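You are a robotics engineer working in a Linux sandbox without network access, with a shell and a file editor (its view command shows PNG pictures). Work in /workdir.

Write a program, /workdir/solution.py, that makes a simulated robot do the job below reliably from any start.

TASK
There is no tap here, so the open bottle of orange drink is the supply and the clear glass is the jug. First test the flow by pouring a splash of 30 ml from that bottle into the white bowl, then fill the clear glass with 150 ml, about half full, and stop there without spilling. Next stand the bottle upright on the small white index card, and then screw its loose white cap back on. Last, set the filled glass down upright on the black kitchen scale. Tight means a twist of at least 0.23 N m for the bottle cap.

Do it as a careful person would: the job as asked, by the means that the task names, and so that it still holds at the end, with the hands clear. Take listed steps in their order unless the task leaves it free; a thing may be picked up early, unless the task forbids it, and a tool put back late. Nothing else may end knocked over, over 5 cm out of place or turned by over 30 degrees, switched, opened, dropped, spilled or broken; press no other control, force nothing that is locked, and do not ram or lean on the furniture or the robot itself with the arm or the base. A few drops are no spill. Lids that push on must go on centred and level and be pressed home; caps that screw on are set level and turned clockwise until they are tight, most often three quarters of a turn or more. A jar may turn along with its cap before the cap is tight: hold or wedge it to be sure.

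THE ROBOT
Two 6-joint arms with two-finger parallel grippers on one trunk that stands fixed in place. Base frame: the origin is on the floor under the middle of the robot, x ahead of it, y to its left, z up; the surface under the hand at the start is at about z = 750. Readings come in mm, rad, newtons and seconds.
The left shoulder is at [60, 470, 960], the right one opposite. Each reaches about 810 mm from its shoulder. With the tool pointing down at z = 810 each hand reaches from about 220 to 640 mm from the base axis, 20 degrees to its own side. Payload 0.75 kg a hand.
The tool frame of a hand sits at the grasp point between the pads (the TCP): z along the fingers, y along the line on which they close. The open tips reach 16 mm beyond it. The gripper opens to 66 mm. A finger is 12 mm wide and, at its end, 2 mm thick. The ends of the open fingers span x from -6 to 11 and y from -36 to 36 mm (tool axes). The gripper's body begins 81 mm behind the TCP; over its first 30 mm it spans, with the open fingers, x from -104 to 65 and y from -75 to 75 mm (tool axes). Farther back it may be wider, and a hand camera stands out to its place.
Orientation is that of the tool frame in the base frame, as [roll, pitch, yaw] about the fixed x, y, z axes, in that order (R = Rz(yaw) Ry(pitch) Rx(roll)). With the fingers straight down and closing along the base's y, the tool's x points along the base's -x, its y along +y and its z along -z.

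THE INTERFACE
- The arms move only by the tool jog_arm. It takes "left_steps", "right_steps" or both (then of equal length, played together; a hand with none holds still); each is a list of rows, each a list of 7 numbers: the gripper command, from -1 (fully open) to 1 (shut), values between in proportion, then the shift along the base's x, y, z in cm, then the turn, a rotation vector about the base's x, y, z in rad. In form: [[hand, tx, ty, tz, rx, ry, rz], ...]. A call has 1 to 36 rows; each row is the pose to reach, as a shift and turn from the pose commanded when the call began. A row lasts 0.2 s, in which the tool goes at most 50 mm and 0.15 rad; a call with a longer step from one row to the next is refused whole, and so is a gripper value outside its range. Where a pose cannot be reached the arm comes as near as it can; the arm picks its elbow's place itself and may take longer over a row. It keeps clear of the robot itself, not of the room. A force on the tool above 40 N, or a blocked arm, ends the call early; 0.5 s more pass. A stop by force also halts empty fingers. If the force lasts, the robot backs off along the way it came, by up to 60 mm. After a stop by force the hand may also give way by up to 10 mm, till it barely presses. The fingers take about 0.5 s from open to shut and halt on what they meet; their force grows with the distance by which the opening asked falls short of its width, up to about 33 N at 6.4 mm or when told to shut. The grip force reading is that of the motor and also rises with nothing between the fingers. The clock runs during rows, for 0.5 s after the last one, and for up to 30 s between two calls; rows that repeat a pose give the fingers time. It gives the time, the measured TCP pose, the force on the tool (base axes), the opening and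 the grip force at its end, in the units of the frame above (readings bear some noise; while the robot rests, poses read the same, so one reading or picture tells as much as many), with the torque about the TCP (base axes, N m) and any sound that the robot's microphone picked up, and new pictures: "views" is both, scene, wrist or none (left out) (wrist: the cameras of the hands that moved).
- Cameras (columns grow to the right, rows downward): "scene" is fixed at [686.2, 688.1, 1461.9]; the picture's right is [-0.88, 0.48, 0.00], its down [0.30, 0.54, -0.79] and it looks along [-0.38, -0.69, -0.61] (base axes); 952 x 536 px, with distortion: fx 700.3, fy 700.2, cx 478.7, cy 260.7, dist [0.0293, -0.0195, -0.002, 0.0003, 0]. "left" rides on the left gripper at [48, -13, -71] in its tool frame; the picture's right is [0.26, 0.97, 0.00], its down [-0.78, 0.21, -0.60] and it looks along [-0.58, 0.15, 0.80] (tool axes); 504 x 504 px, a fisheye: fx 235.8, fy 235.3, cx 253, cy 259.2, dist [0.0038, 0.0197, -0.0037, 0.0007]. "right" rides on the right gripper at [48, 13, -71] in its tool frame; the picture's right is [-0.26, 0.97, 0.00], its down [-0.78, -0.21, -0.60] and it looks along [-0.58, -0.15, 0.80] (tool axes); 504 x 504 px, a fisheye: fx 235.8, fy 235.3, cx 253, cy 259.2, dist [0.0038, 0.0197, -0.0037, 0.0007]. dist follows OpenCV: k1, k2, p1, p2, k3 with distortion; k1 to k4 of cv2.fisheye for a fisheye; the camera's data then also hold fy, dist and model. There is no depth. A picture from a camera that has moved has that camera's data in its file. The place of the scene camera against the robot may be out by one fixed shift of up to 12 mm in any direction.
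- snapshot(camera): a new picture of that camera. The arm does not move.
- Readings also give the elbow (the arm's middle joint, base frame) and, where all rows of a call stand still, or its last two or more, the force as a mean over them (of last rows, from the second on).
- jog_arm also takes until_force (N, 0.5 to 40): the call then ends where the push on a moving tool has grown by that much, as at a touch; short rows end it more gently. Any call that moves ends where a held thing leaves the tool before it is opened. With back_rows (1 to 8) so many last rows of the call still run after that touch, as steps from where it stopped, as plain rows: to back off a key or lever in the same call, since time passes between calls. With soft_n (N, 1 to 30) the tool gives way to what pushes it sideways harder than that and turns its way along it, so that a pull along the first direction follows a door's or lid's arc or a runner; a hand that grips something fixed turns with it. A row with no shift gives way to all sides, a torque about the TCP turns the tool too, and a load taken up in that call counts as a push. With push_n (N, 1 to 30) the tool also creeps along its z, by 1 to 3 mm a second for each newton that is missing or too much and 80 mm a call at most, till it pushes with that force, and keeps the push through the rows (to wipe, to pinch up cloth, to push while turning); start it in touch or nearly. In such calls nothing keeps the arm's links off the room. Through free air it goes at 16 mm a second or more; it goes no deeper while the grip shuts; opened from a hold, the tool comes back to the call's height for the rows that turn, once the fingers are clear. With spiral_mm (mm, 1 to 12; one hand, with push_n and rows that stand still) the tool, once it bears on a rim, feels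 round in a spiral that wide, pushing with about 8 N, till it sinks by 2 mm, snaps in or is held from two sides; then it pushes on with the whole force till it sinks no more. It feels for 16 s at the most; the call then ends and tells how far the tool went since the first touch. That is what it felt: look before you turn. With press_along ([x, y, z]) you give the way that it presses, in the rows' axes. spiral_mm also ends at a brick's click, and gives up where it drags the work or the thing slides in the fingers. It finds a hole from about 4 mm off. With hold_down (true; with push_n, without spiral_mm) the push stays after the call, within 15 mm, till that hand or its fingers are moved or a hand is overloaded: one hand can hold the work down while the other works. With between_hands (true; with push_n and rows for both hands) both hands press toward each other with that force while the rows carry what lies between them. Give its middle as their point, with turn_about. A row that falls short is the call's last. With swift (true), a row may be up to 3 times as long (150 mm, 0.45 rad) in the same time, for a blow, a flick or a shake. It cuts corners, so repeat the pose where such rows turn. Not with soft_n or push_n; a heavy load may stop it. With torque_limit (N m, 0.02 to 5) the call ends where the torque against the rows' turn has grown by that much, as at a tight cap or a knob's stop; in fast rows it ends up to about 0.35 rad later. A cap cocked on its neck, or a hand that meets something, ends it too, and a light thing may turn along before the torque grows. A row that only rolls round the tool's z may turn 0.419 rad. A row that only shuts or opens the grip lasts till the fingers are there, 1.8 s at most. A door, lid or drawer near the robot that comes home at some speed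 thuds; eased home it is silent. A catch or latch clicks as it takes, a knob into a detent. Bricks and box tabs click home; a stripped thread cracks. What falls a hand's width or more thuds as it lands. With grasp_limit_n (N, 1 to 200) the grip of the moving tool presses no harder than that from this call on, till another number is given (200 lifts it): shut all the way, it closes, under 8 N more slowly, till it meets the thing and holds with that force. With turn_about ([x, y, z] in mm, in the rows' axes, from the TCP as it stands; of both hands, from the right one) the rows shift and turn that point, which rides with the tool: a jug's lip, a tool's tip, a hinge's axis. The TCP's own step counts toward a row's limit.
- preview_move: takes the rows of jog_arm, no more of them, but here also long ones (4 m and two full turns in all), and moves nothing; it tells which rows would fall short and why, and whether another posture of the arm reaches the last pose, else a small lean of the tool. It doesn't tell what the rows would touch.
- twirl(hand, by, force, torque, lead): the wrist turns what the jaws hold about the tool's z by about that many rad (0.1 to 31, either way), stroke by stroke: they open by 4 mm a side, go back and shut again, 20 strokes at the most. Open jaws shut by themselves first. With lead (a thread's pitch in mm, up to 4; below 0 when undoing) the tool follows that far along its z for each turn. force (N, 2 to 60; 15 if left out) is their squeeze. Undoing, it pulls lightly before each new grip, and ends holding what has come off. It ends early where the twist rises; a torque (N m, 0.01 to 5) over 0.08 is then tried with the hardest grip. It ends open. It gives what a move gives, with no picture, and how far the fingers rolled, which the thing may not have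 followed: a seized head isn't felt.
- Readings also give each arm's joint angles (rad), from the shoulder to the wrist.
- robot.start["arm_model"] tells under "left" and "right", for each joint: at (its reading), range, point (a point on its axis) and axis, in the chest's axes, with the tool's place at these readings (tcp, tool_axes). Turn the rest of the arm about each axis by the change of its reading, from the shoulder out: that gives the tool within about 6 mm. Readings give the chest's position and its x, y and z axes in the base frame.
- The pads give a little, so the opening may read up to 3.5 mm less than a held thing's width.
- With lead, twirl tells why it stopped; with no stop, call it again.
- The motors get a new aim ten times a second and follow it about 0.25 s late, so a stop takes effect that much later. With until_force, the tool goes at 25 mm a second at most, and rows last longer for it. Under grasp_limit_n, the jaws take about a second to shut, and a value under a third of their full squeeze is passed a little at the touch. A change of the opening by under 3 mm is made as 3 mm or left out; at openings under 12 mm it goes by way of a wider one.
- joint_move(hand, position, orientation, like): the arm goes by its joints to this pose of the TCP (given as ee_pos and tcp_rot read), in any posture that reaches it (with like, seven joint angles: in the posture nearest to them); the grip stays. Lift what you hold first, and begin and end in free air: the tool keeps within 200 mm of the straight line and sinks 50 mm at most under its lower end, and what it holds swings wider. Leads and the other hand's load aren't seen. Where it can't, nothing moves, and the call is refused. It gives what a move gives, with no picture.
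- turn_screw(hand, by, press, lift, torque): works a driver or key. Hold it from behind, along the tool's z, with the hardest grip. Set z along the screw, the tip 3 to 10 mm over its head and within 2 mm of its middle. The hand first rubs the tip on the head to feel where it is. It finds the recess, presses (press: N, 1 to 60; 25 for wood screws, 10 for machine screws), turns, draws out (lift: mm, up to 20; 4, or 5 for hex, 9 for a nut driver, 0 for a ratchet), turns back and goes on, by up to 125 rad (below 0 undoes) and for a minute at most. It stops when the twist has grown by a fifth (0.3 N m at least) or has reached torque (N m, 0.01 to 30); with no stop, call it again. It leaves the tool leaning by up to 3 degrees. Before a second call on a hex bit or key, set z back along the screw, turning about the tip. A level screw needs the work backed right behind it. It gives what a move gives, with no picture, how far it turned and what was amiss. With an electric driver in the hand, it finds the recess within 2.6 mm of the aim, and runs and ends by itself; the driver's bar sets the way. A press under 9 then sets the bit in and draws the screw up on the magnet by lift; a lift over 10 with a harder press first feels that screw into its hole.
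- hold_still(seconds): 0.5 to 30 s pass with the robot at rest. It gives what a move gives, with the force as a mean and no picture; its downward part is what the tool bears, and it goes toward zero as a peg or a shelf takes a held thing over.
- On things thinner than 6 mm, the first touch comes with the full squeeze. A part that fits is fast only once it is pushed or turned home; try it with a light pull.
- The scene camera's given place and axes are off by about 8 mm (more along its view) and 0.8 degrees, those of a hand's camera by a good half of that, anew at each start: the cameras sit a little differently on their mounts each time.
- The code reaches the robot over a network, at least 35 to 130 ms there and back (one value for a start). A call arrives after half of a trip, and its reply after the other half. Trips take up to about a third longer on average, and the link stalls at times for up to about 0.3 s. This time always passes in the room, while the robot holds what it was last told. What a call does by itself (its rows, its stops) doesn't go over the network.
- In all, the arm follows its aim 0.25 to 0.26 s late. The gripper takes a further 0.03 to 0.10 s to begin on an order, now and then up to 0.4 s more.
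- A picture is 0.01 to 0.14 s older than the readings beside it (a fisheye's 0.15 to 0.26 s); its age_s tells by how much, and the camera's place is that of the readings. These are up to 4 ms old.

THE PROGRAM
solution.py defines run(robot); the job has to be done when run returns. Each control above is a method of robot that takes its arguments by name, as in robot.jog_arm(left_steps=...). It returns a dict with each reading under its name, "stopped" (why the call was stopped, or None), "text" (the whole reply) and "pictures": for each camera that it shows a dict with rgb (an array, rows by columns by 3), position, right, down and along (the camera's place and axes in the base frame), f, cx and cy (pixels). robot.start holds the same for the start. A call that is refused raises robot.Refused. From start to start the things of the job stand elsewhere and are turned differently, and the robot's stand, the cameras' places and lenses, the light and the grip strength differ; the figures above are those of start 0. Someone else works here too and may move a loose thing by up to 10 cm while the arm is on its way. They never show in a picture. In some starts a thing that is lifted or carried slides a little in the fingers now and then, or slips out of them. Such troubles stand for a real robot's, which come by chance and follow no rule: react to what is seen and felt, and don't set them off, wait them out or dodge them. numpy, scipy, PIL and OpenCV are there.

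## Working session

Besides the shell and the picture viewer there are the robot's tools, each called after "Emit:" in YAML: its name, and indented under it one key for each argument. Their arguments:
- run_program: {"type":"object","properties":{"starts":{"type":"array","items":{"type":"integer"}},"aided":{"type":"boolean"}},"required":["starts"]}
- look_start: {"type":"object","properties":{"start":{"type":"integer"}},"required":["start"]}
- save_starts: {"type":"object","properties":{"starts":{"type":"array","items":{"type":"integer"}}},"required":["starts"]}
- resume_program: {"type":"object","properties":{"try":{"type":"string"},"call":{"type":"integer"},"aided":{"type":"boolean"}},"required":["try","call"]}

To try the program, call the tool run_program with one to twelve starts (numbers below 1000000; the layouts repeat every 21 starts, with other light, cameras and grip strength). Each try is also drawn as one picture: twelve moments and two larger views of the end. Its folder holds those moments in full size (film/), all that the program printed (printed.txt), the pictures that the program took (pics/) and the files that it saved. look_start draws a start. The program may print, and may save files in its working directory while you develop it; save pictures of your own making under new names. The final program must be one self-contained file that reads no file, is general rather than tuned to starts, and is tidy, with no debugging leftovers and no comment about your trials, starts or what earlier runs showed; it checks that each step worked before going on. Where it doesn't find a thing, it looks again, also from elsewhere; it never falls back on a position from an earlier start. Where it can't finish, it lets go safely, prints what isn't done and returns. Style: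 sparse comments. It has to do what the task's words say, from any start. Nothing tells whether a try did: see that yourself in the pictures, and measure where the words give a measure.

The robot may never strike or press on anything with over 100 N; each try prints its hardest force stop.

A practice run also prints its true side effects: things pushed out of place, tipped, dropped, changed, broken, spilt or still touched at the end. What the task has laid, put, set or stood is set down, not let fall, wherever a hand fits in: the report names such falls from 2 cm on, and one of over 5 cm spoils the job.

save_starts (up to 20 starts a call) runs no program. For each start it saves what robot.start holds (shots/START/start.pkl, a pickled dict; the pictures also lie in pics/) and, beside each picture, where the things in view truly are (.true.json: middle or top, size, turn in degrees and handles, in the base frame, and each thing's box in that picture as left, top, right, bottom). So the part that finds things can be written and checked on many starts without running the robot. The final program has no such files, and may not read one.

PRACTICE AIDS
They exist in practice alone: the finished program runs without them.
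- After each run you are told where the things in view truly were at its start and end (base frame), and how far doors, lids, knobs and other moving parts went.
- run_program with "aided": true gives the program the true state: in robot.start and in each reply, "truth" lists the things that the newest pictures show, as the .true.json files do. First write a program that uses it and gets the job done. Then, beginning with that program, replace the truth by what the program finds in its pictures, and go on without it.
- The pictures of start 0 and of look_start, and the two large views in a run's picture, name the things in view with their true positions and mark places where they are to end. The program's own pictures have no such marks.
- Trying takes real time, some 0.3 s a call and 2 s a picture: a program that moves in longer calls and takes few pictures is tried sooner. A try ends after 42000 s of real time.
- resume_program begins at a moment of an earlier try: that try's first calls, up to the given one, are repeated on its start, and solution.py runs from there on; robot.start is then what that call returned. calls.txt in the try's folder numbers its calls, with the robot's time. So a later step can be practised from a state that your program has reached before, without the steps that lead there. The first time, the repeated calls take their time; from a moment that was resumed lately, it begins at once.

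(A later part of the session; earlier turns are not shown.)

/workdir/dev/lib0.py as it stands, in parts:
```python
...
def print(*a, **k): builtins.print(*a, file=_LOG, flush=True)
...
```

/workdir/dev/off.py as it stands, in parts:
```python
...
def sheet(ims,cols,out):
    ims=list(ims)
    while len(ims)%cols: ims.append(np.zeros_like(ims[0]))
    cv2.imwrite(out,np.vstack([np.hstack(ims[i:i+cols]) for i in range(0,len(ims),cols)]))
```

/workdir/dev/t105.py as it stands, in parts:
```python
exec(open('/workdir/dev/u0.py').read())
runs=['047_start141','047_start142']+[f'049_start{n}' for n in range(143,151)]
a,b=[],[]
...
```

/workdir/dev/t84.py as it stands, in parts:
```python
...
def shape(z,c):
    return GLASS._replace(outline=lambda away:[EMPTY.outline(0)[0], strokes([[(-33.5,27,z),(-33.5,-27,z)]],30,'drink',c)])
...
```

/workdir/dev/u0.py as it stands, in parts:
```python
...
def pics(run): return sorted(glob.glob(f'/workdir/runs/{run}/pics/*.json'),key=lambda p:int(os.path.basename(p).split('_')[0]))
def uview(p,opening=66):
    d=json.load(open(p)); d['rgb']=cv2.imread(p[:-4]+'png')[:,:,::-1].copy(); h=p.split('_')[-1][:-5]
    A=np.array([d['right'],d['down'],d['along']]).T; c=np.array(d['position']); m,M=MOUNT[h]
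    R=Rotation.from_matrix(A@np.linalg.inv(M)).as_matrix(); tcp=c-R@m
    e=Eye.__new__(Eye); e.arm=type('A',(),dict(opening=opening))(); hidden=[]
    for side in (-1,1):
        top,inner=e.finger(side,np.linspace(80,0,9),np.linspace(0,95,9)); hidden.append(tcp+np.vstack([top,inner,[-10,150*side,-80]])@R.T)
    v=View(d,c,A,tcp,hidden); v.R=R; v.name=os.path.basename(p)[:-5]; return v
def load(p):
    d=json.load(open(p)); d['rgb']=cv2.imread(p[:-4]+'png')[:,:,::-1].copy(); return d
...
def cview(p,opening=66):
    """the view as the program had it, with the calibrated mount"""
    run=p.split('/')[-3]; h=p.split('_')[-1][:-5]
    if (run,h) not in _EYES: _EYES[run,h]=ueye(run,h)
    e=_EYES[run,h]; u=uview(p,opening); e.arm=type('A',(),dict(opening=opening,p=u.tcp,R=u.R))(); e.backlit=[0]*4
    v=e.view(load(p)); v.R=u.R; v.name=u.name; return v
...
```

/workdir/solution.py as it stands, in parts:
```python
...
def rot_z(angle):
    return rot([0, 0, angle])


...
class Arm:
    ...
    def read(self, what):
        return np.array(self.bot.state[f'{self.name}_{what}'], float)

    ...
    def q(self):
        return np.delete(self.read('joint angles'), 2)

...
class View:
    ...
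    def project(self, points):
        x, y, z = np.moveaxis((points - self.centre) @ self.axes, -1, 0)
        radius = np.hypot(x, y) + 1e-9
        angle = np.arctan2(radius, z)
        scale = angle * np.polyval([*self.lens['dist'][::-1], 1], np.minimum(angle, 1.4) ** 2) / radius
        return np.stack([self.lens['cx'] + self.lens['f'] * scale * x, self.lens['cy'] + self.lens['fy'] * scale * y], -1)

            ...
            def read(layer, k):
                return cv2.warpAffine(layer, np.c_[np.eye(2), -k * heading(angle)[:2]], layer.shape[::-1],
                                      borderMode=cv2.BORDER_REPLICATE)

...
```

View /workdir/view/w2.png

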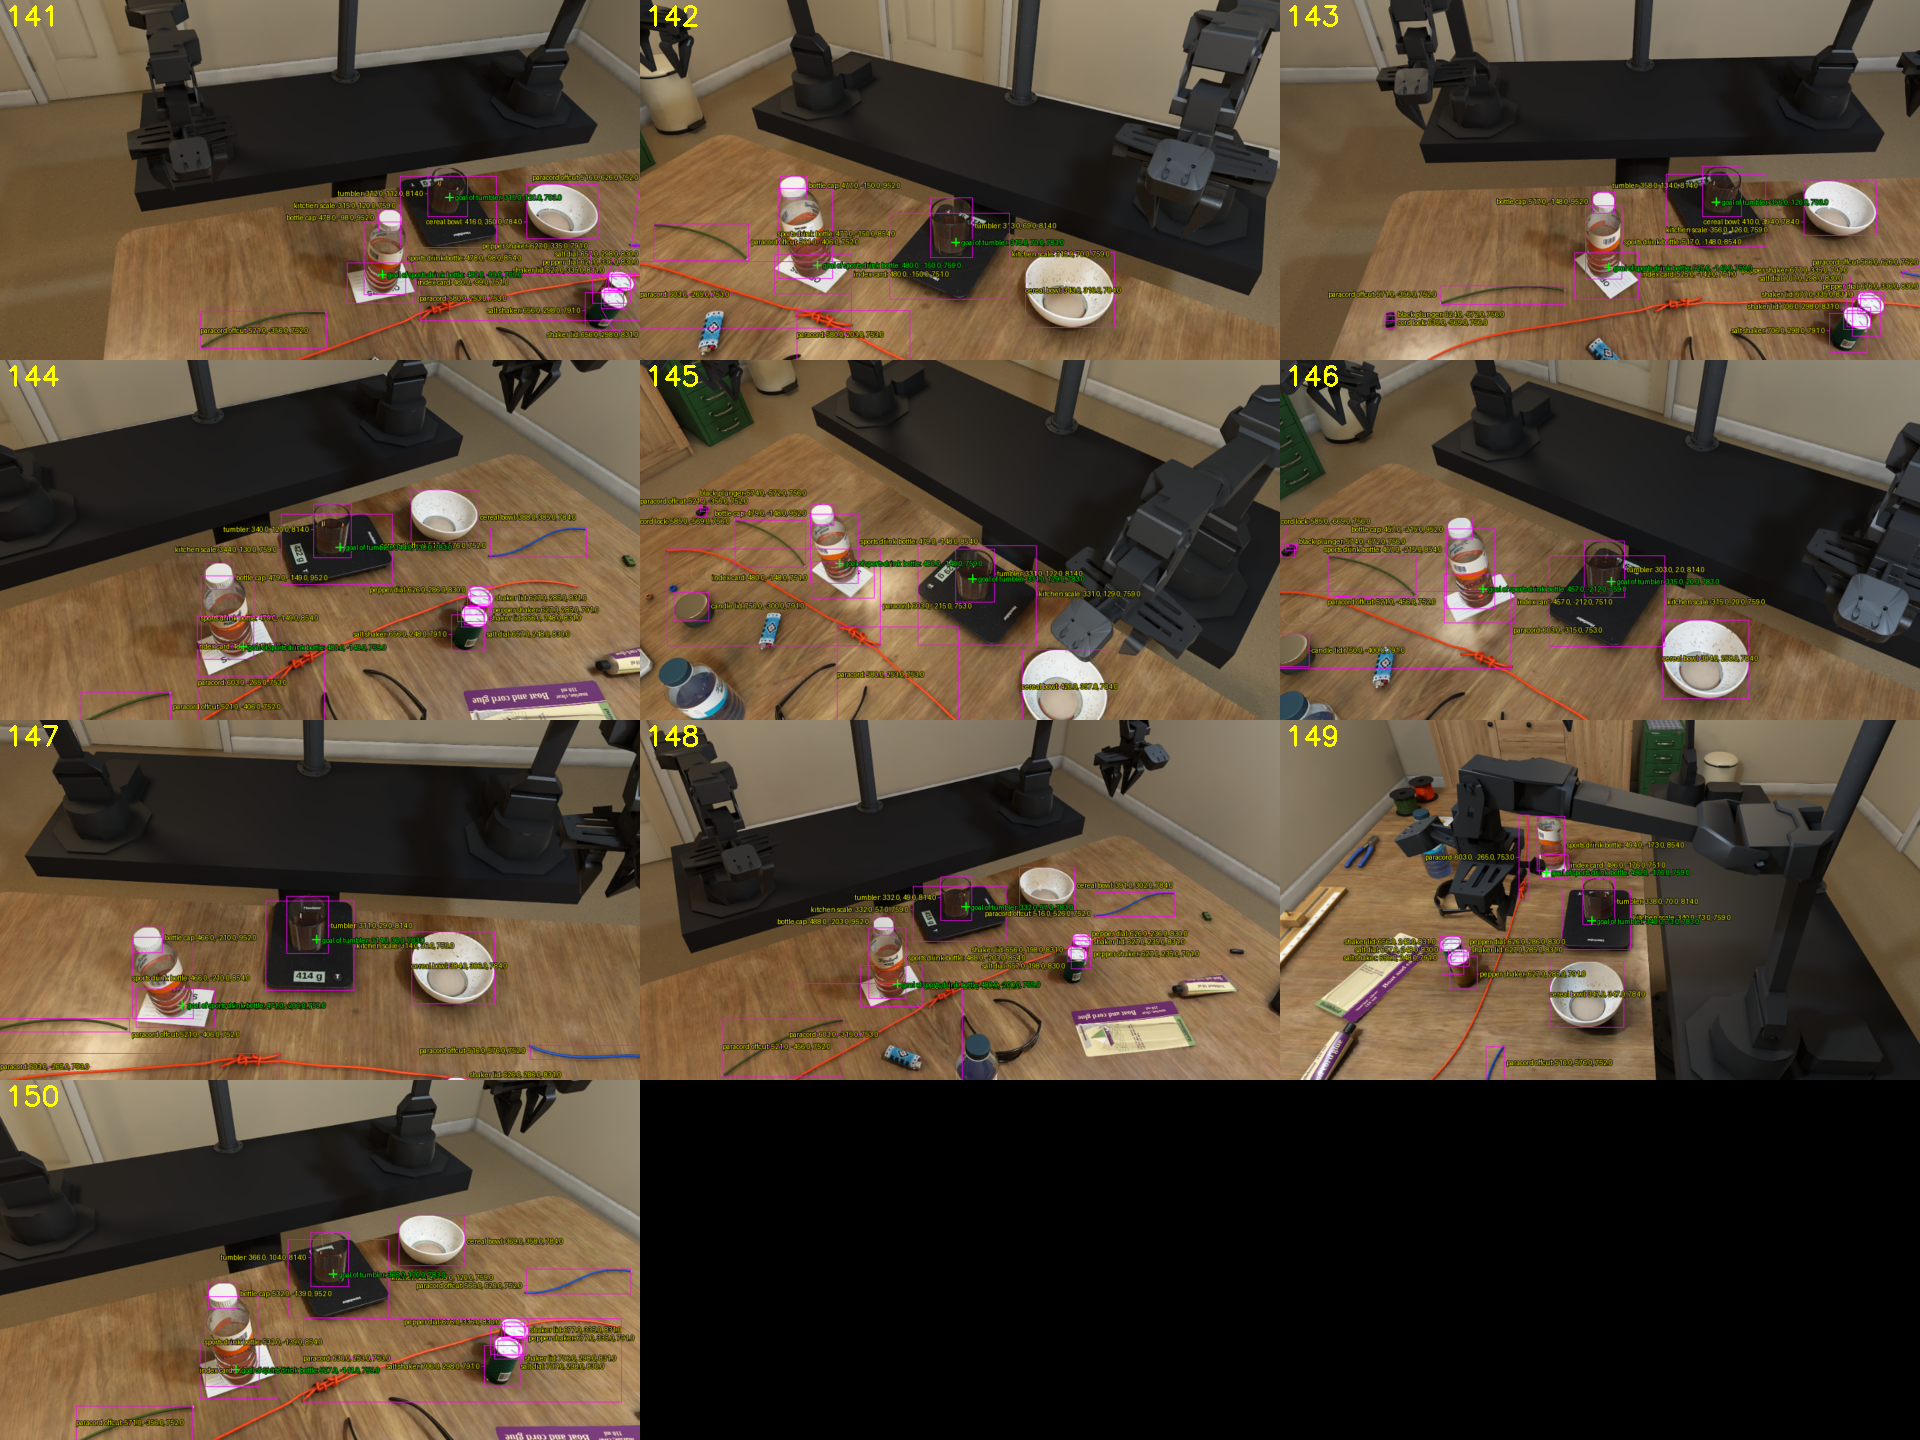

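View /workdir/view/w3.png

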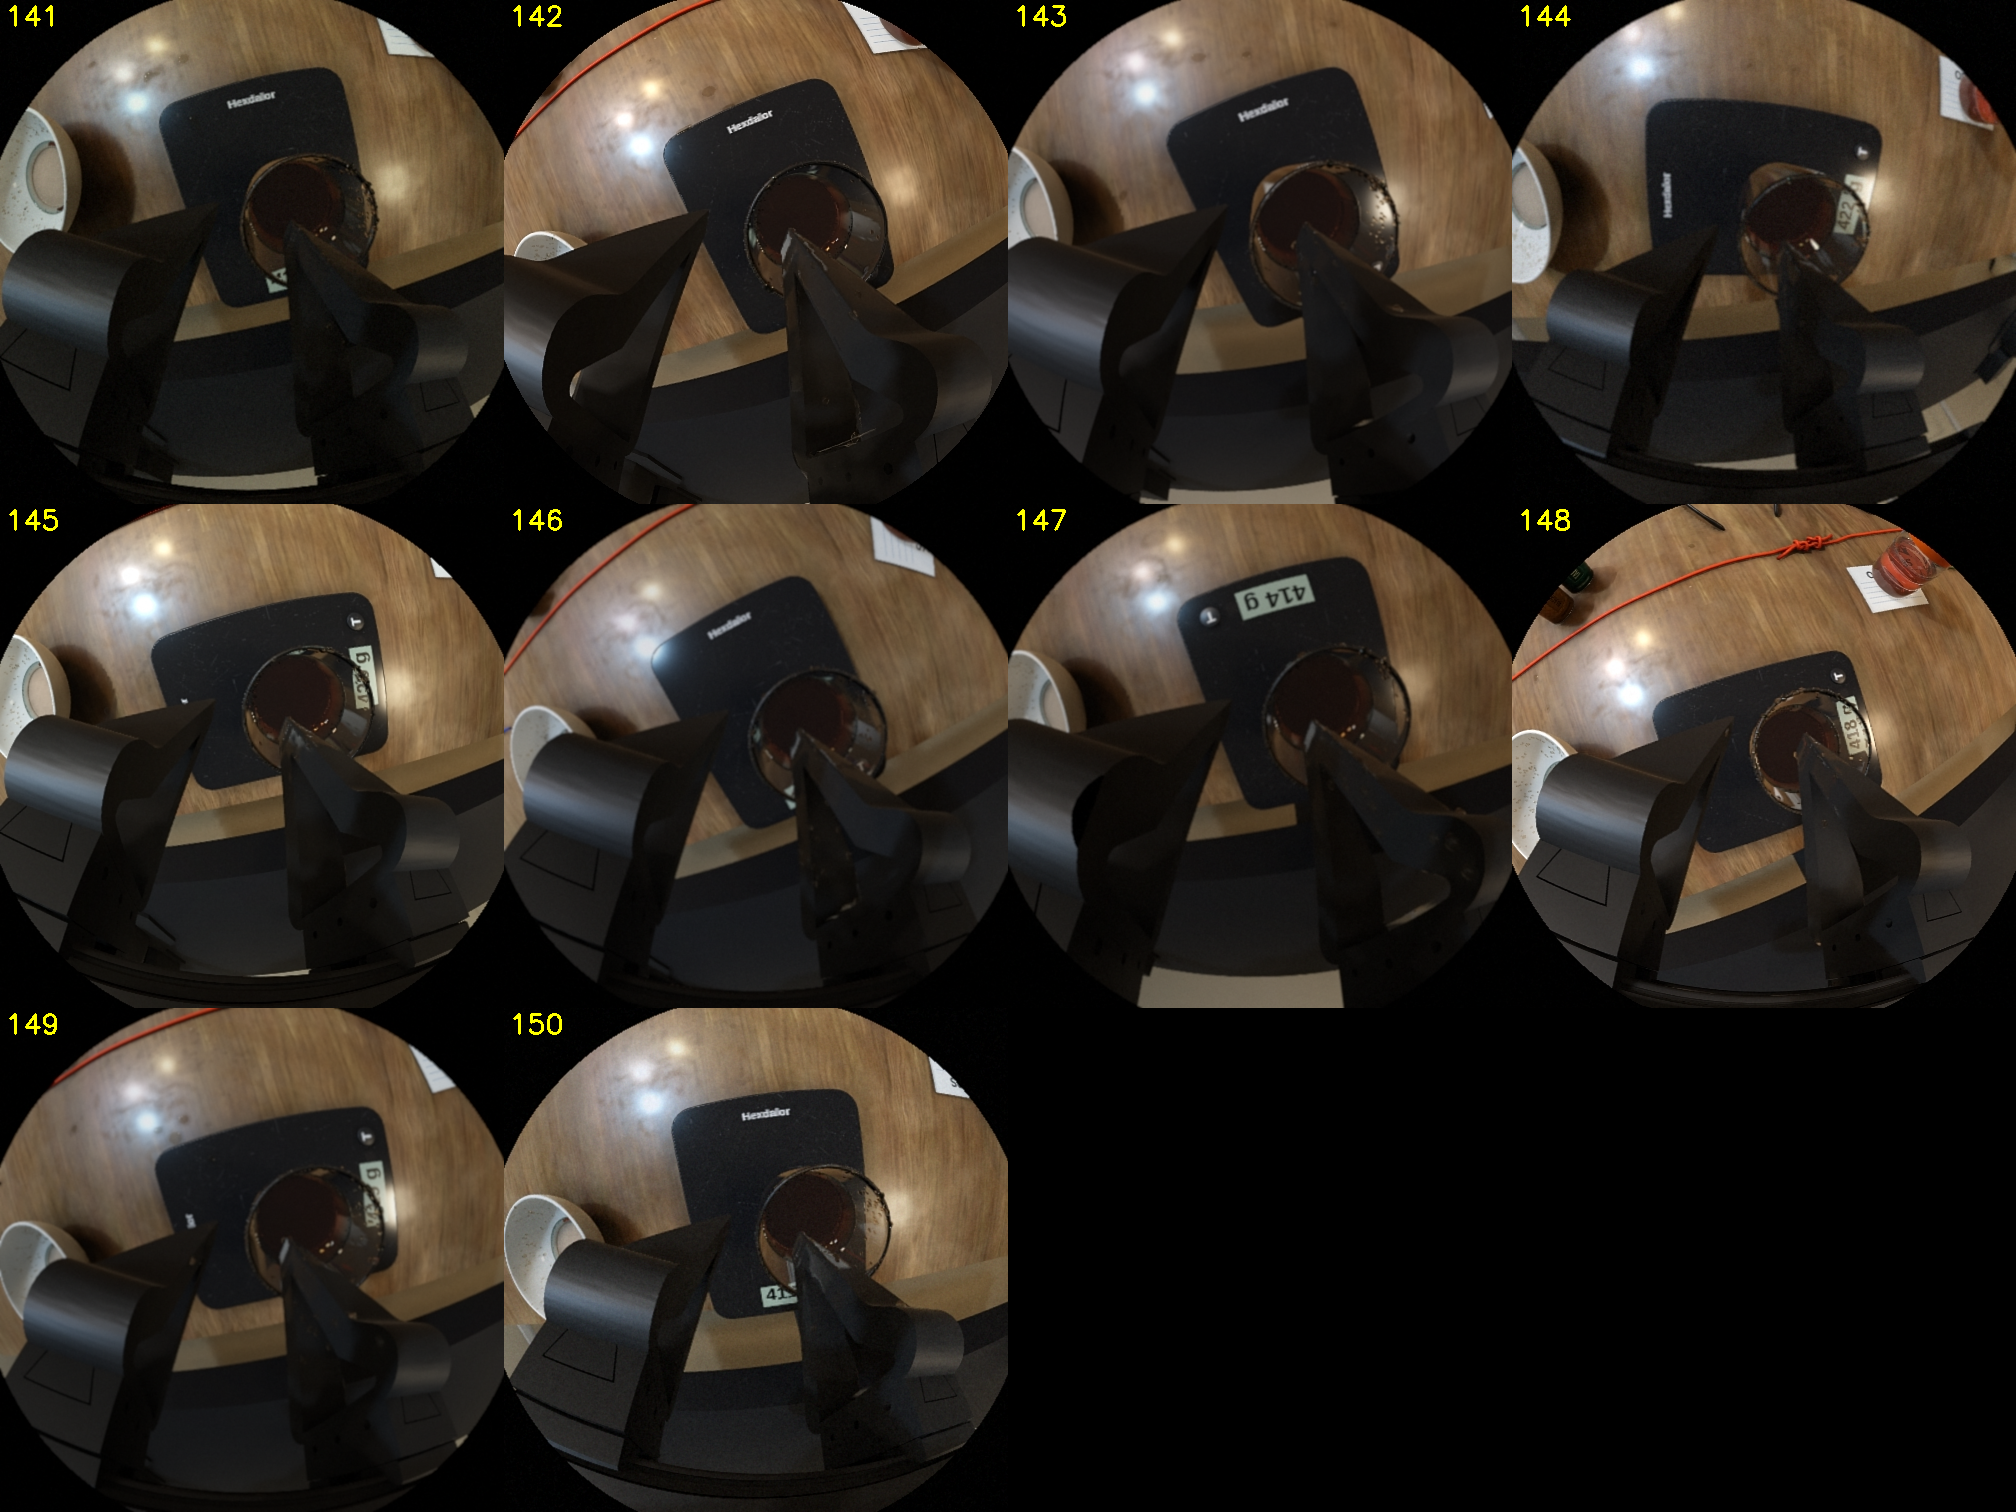

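```bash
cd /workdir; cat > dev/t106.py <<'EOF'
exec(open('/workdir/dev/u0.py').read())
S={141:(315,120,-90),142:(315,70,-90),143:(356,126,-76),144:(344,130,-8),145:(331,129,0),146:(315,20,-90),147:(314,36,92),148:(332,57,-7),149:(340,73,0),150:(365,120,-90)}
ims=[]
for n,(x,y,a) in S.items():
    run=('047' if n<143 else '049')+f'_start{n}'
    d=json.load(open(f'runs/{run}/pics/000_scene.json')); im=cv2.imread(sorted(glob.glob(f'runs/{run}/film/*.png'))[-1])
    k=im.shape[1]/cv2.imread(f'runs/{run}/pics/000_scene.png').shape[1]
    u,v=np.meshgrid(np.linspace(-65,65,400),np.linspace(-45,-125,246))
    P=np.stack([u,v,0*u],-1)@rot_z(np.radians(a)).T+[x,y,768]
    c=(P-d['position'])@np.array([d['right'],d['down'],d['along']]).T
    o=cv2.remap(im,(k*(d['cx']+d['f']*c[...,0]/c[...,2])).astype('f4'),(k*(d['cy']+d['f']*c[...,1]/c[...,2])).astype('f4'),cv2.INTER_CUBIC)
    o=cv2.convertScaleAbs(o,alpha=1.4); cv2.putText(o,str(n),(5,22),0,.7,(0,255,255),2); ims.append(o)
    p=[p for p in pics(run) if 'left' in p][-1]; w=cview(p,30); q=w.project(P).astype('f4')
    ims.append(cv2.convertScaleAbs(cv2.remap(cv2.imread(p[:-4]+'png'),q[...,0],q[...,1],cv2.INTER_CUBIC),alpha=1.4))
sheet(ims,4,'view/w2.png')
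EOF
python3 dev/t106.py; grep -n -E "open\(|truth|print\(|import " solution.py; echo; grep -n "#" solution.py | cut -c1-170; cmp solution.py runs/049_start150/solution.py && echo "identical to the file that ran"
```

```text
5:import re
6:from collections import namedtuple
7:from contextlib import suppress
9:import cv2
10:import numpy as np
11:from scipy.ndimage import map_coordinates
12:from scipy.spatial.transform import Rotation
1121:                    print(f'Gripping anew, as {trouble}.')
1124:                print(f'Looking for the {self.hold.shape.name}, as {trouble}.')
1238:                print(f'The {spout.shape.name} holds about {amount:.0f} ml.')
1689:            print(f'Stopped, as {trouble}. Not done:', '; '.join(name for name, _ in steps[index:]))
1691:    print('Done.')

985:    # Hand, its place, its yaw and pitch, and the spot on the table that it then overlooks.
993:    # The cap is tight at these twists (N m) once it has been turned so far; its thread ends after three quarters of a turn.
1251:            # With the lip sunk between the fingers, the drink would run over them or the tilted bottle lever out.
1261:        # A bottle that slipped out and was taken up elsewhere has to come back within the right hand's reach.
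1342:        # The loaded hand droops, which swings the bottle's foot back.
1436:        # Open fingers would sink onto the bottle's shoulder if the arm still leaned on it.
1523:            # An open neck is as round as the cap, but dark inside.
1620:                # The glass leans in the pinch, which can look like a centimetre of slide.
identical to the file that ran
```

View /workdir/view/w2.png

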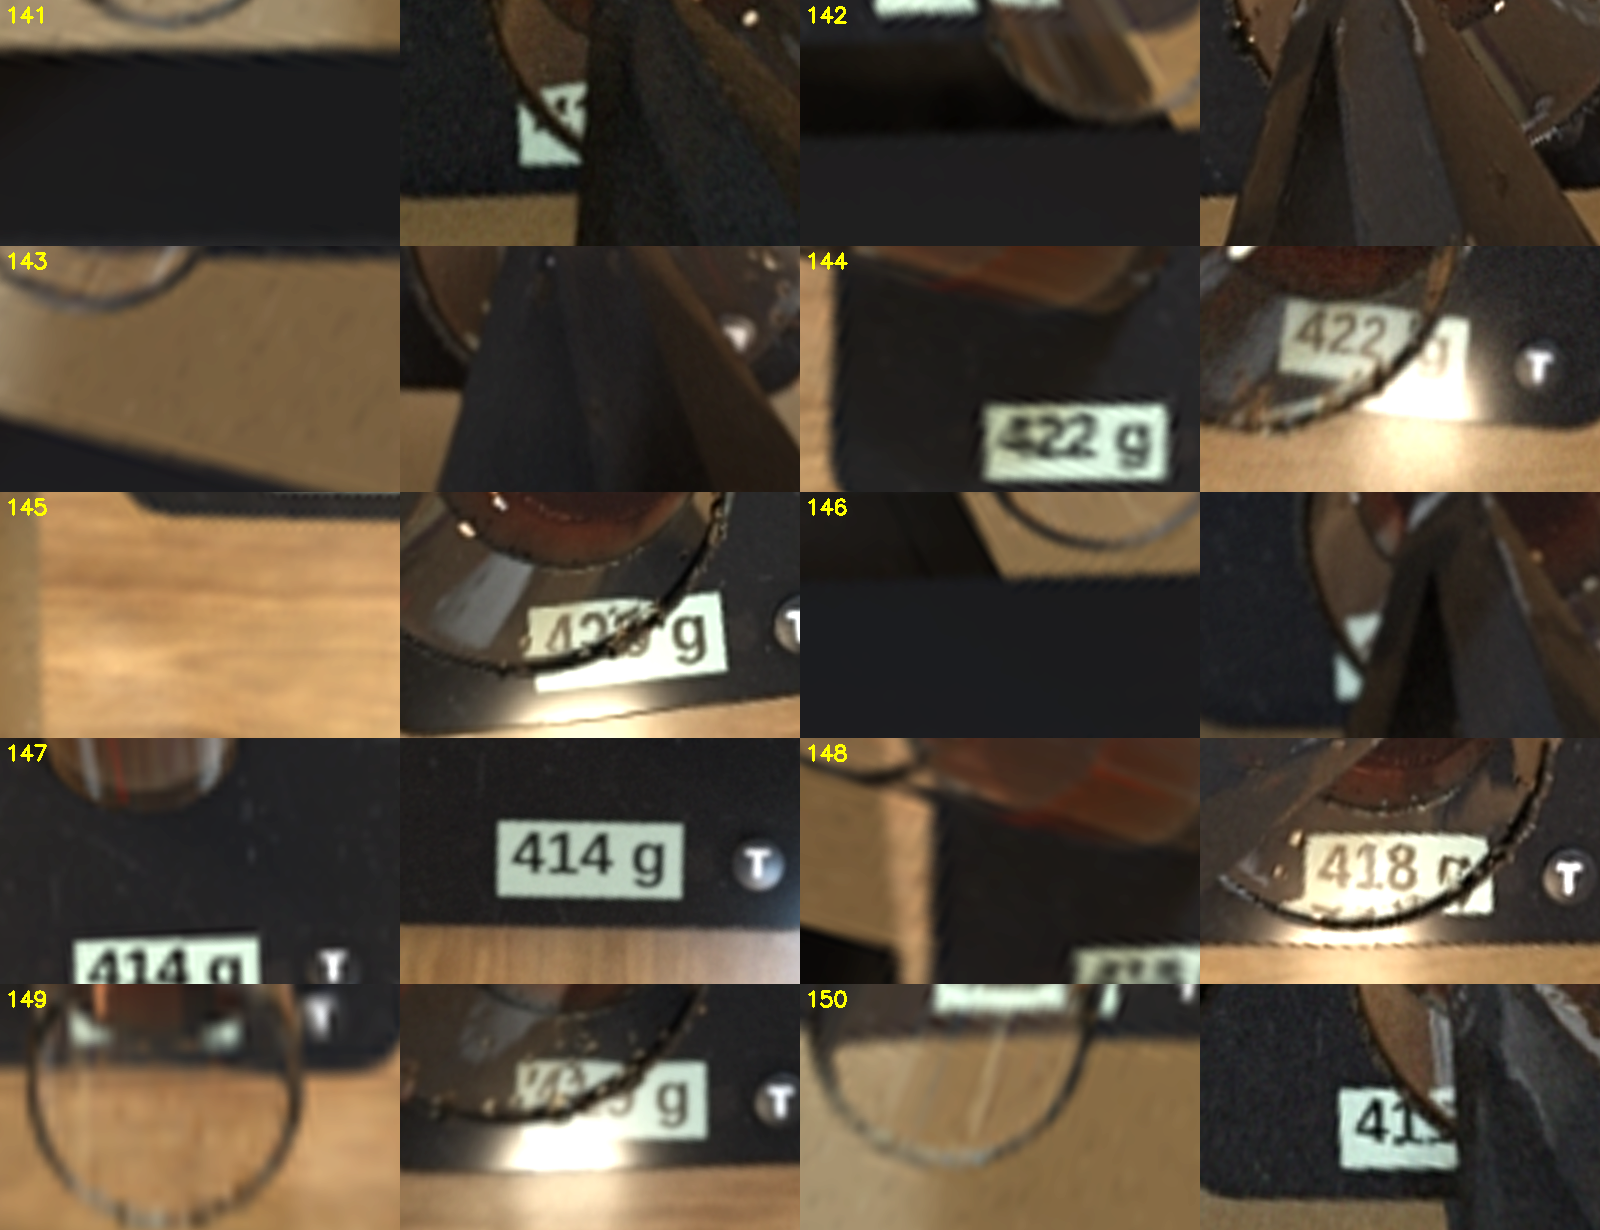

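View /workdir/runs/049_start144/film.png

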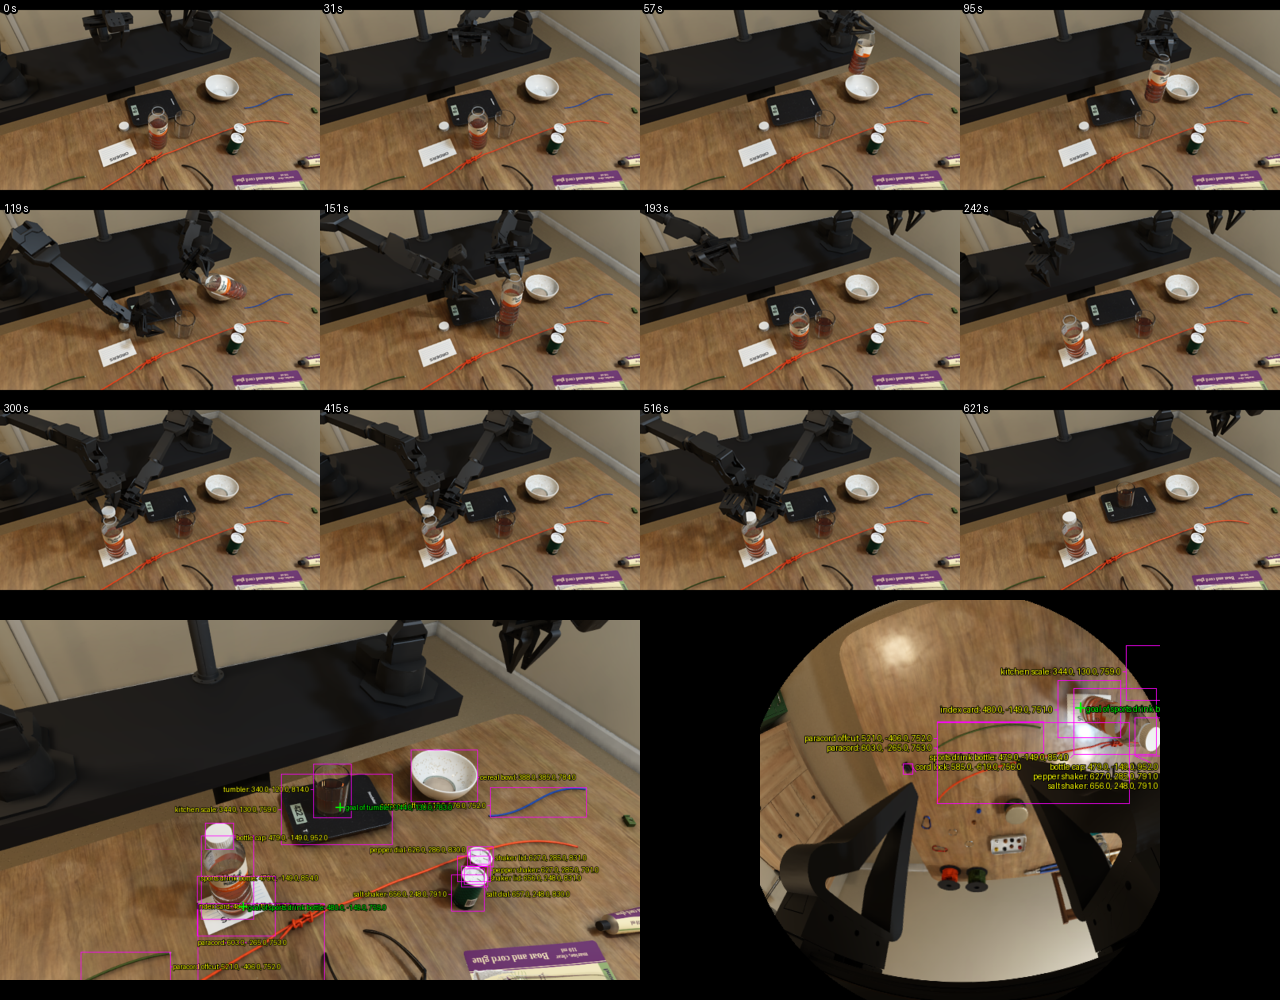

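```bash
cd /workdir && cmp solution.py old/sol48.py && echo identical && python3 -c "import ast;ast.parse(open('solution.py').read());print('parses')" && grep -nE "open\(|truth|pickle|\.json" solution.py | head
```

```text
identical
parses
```

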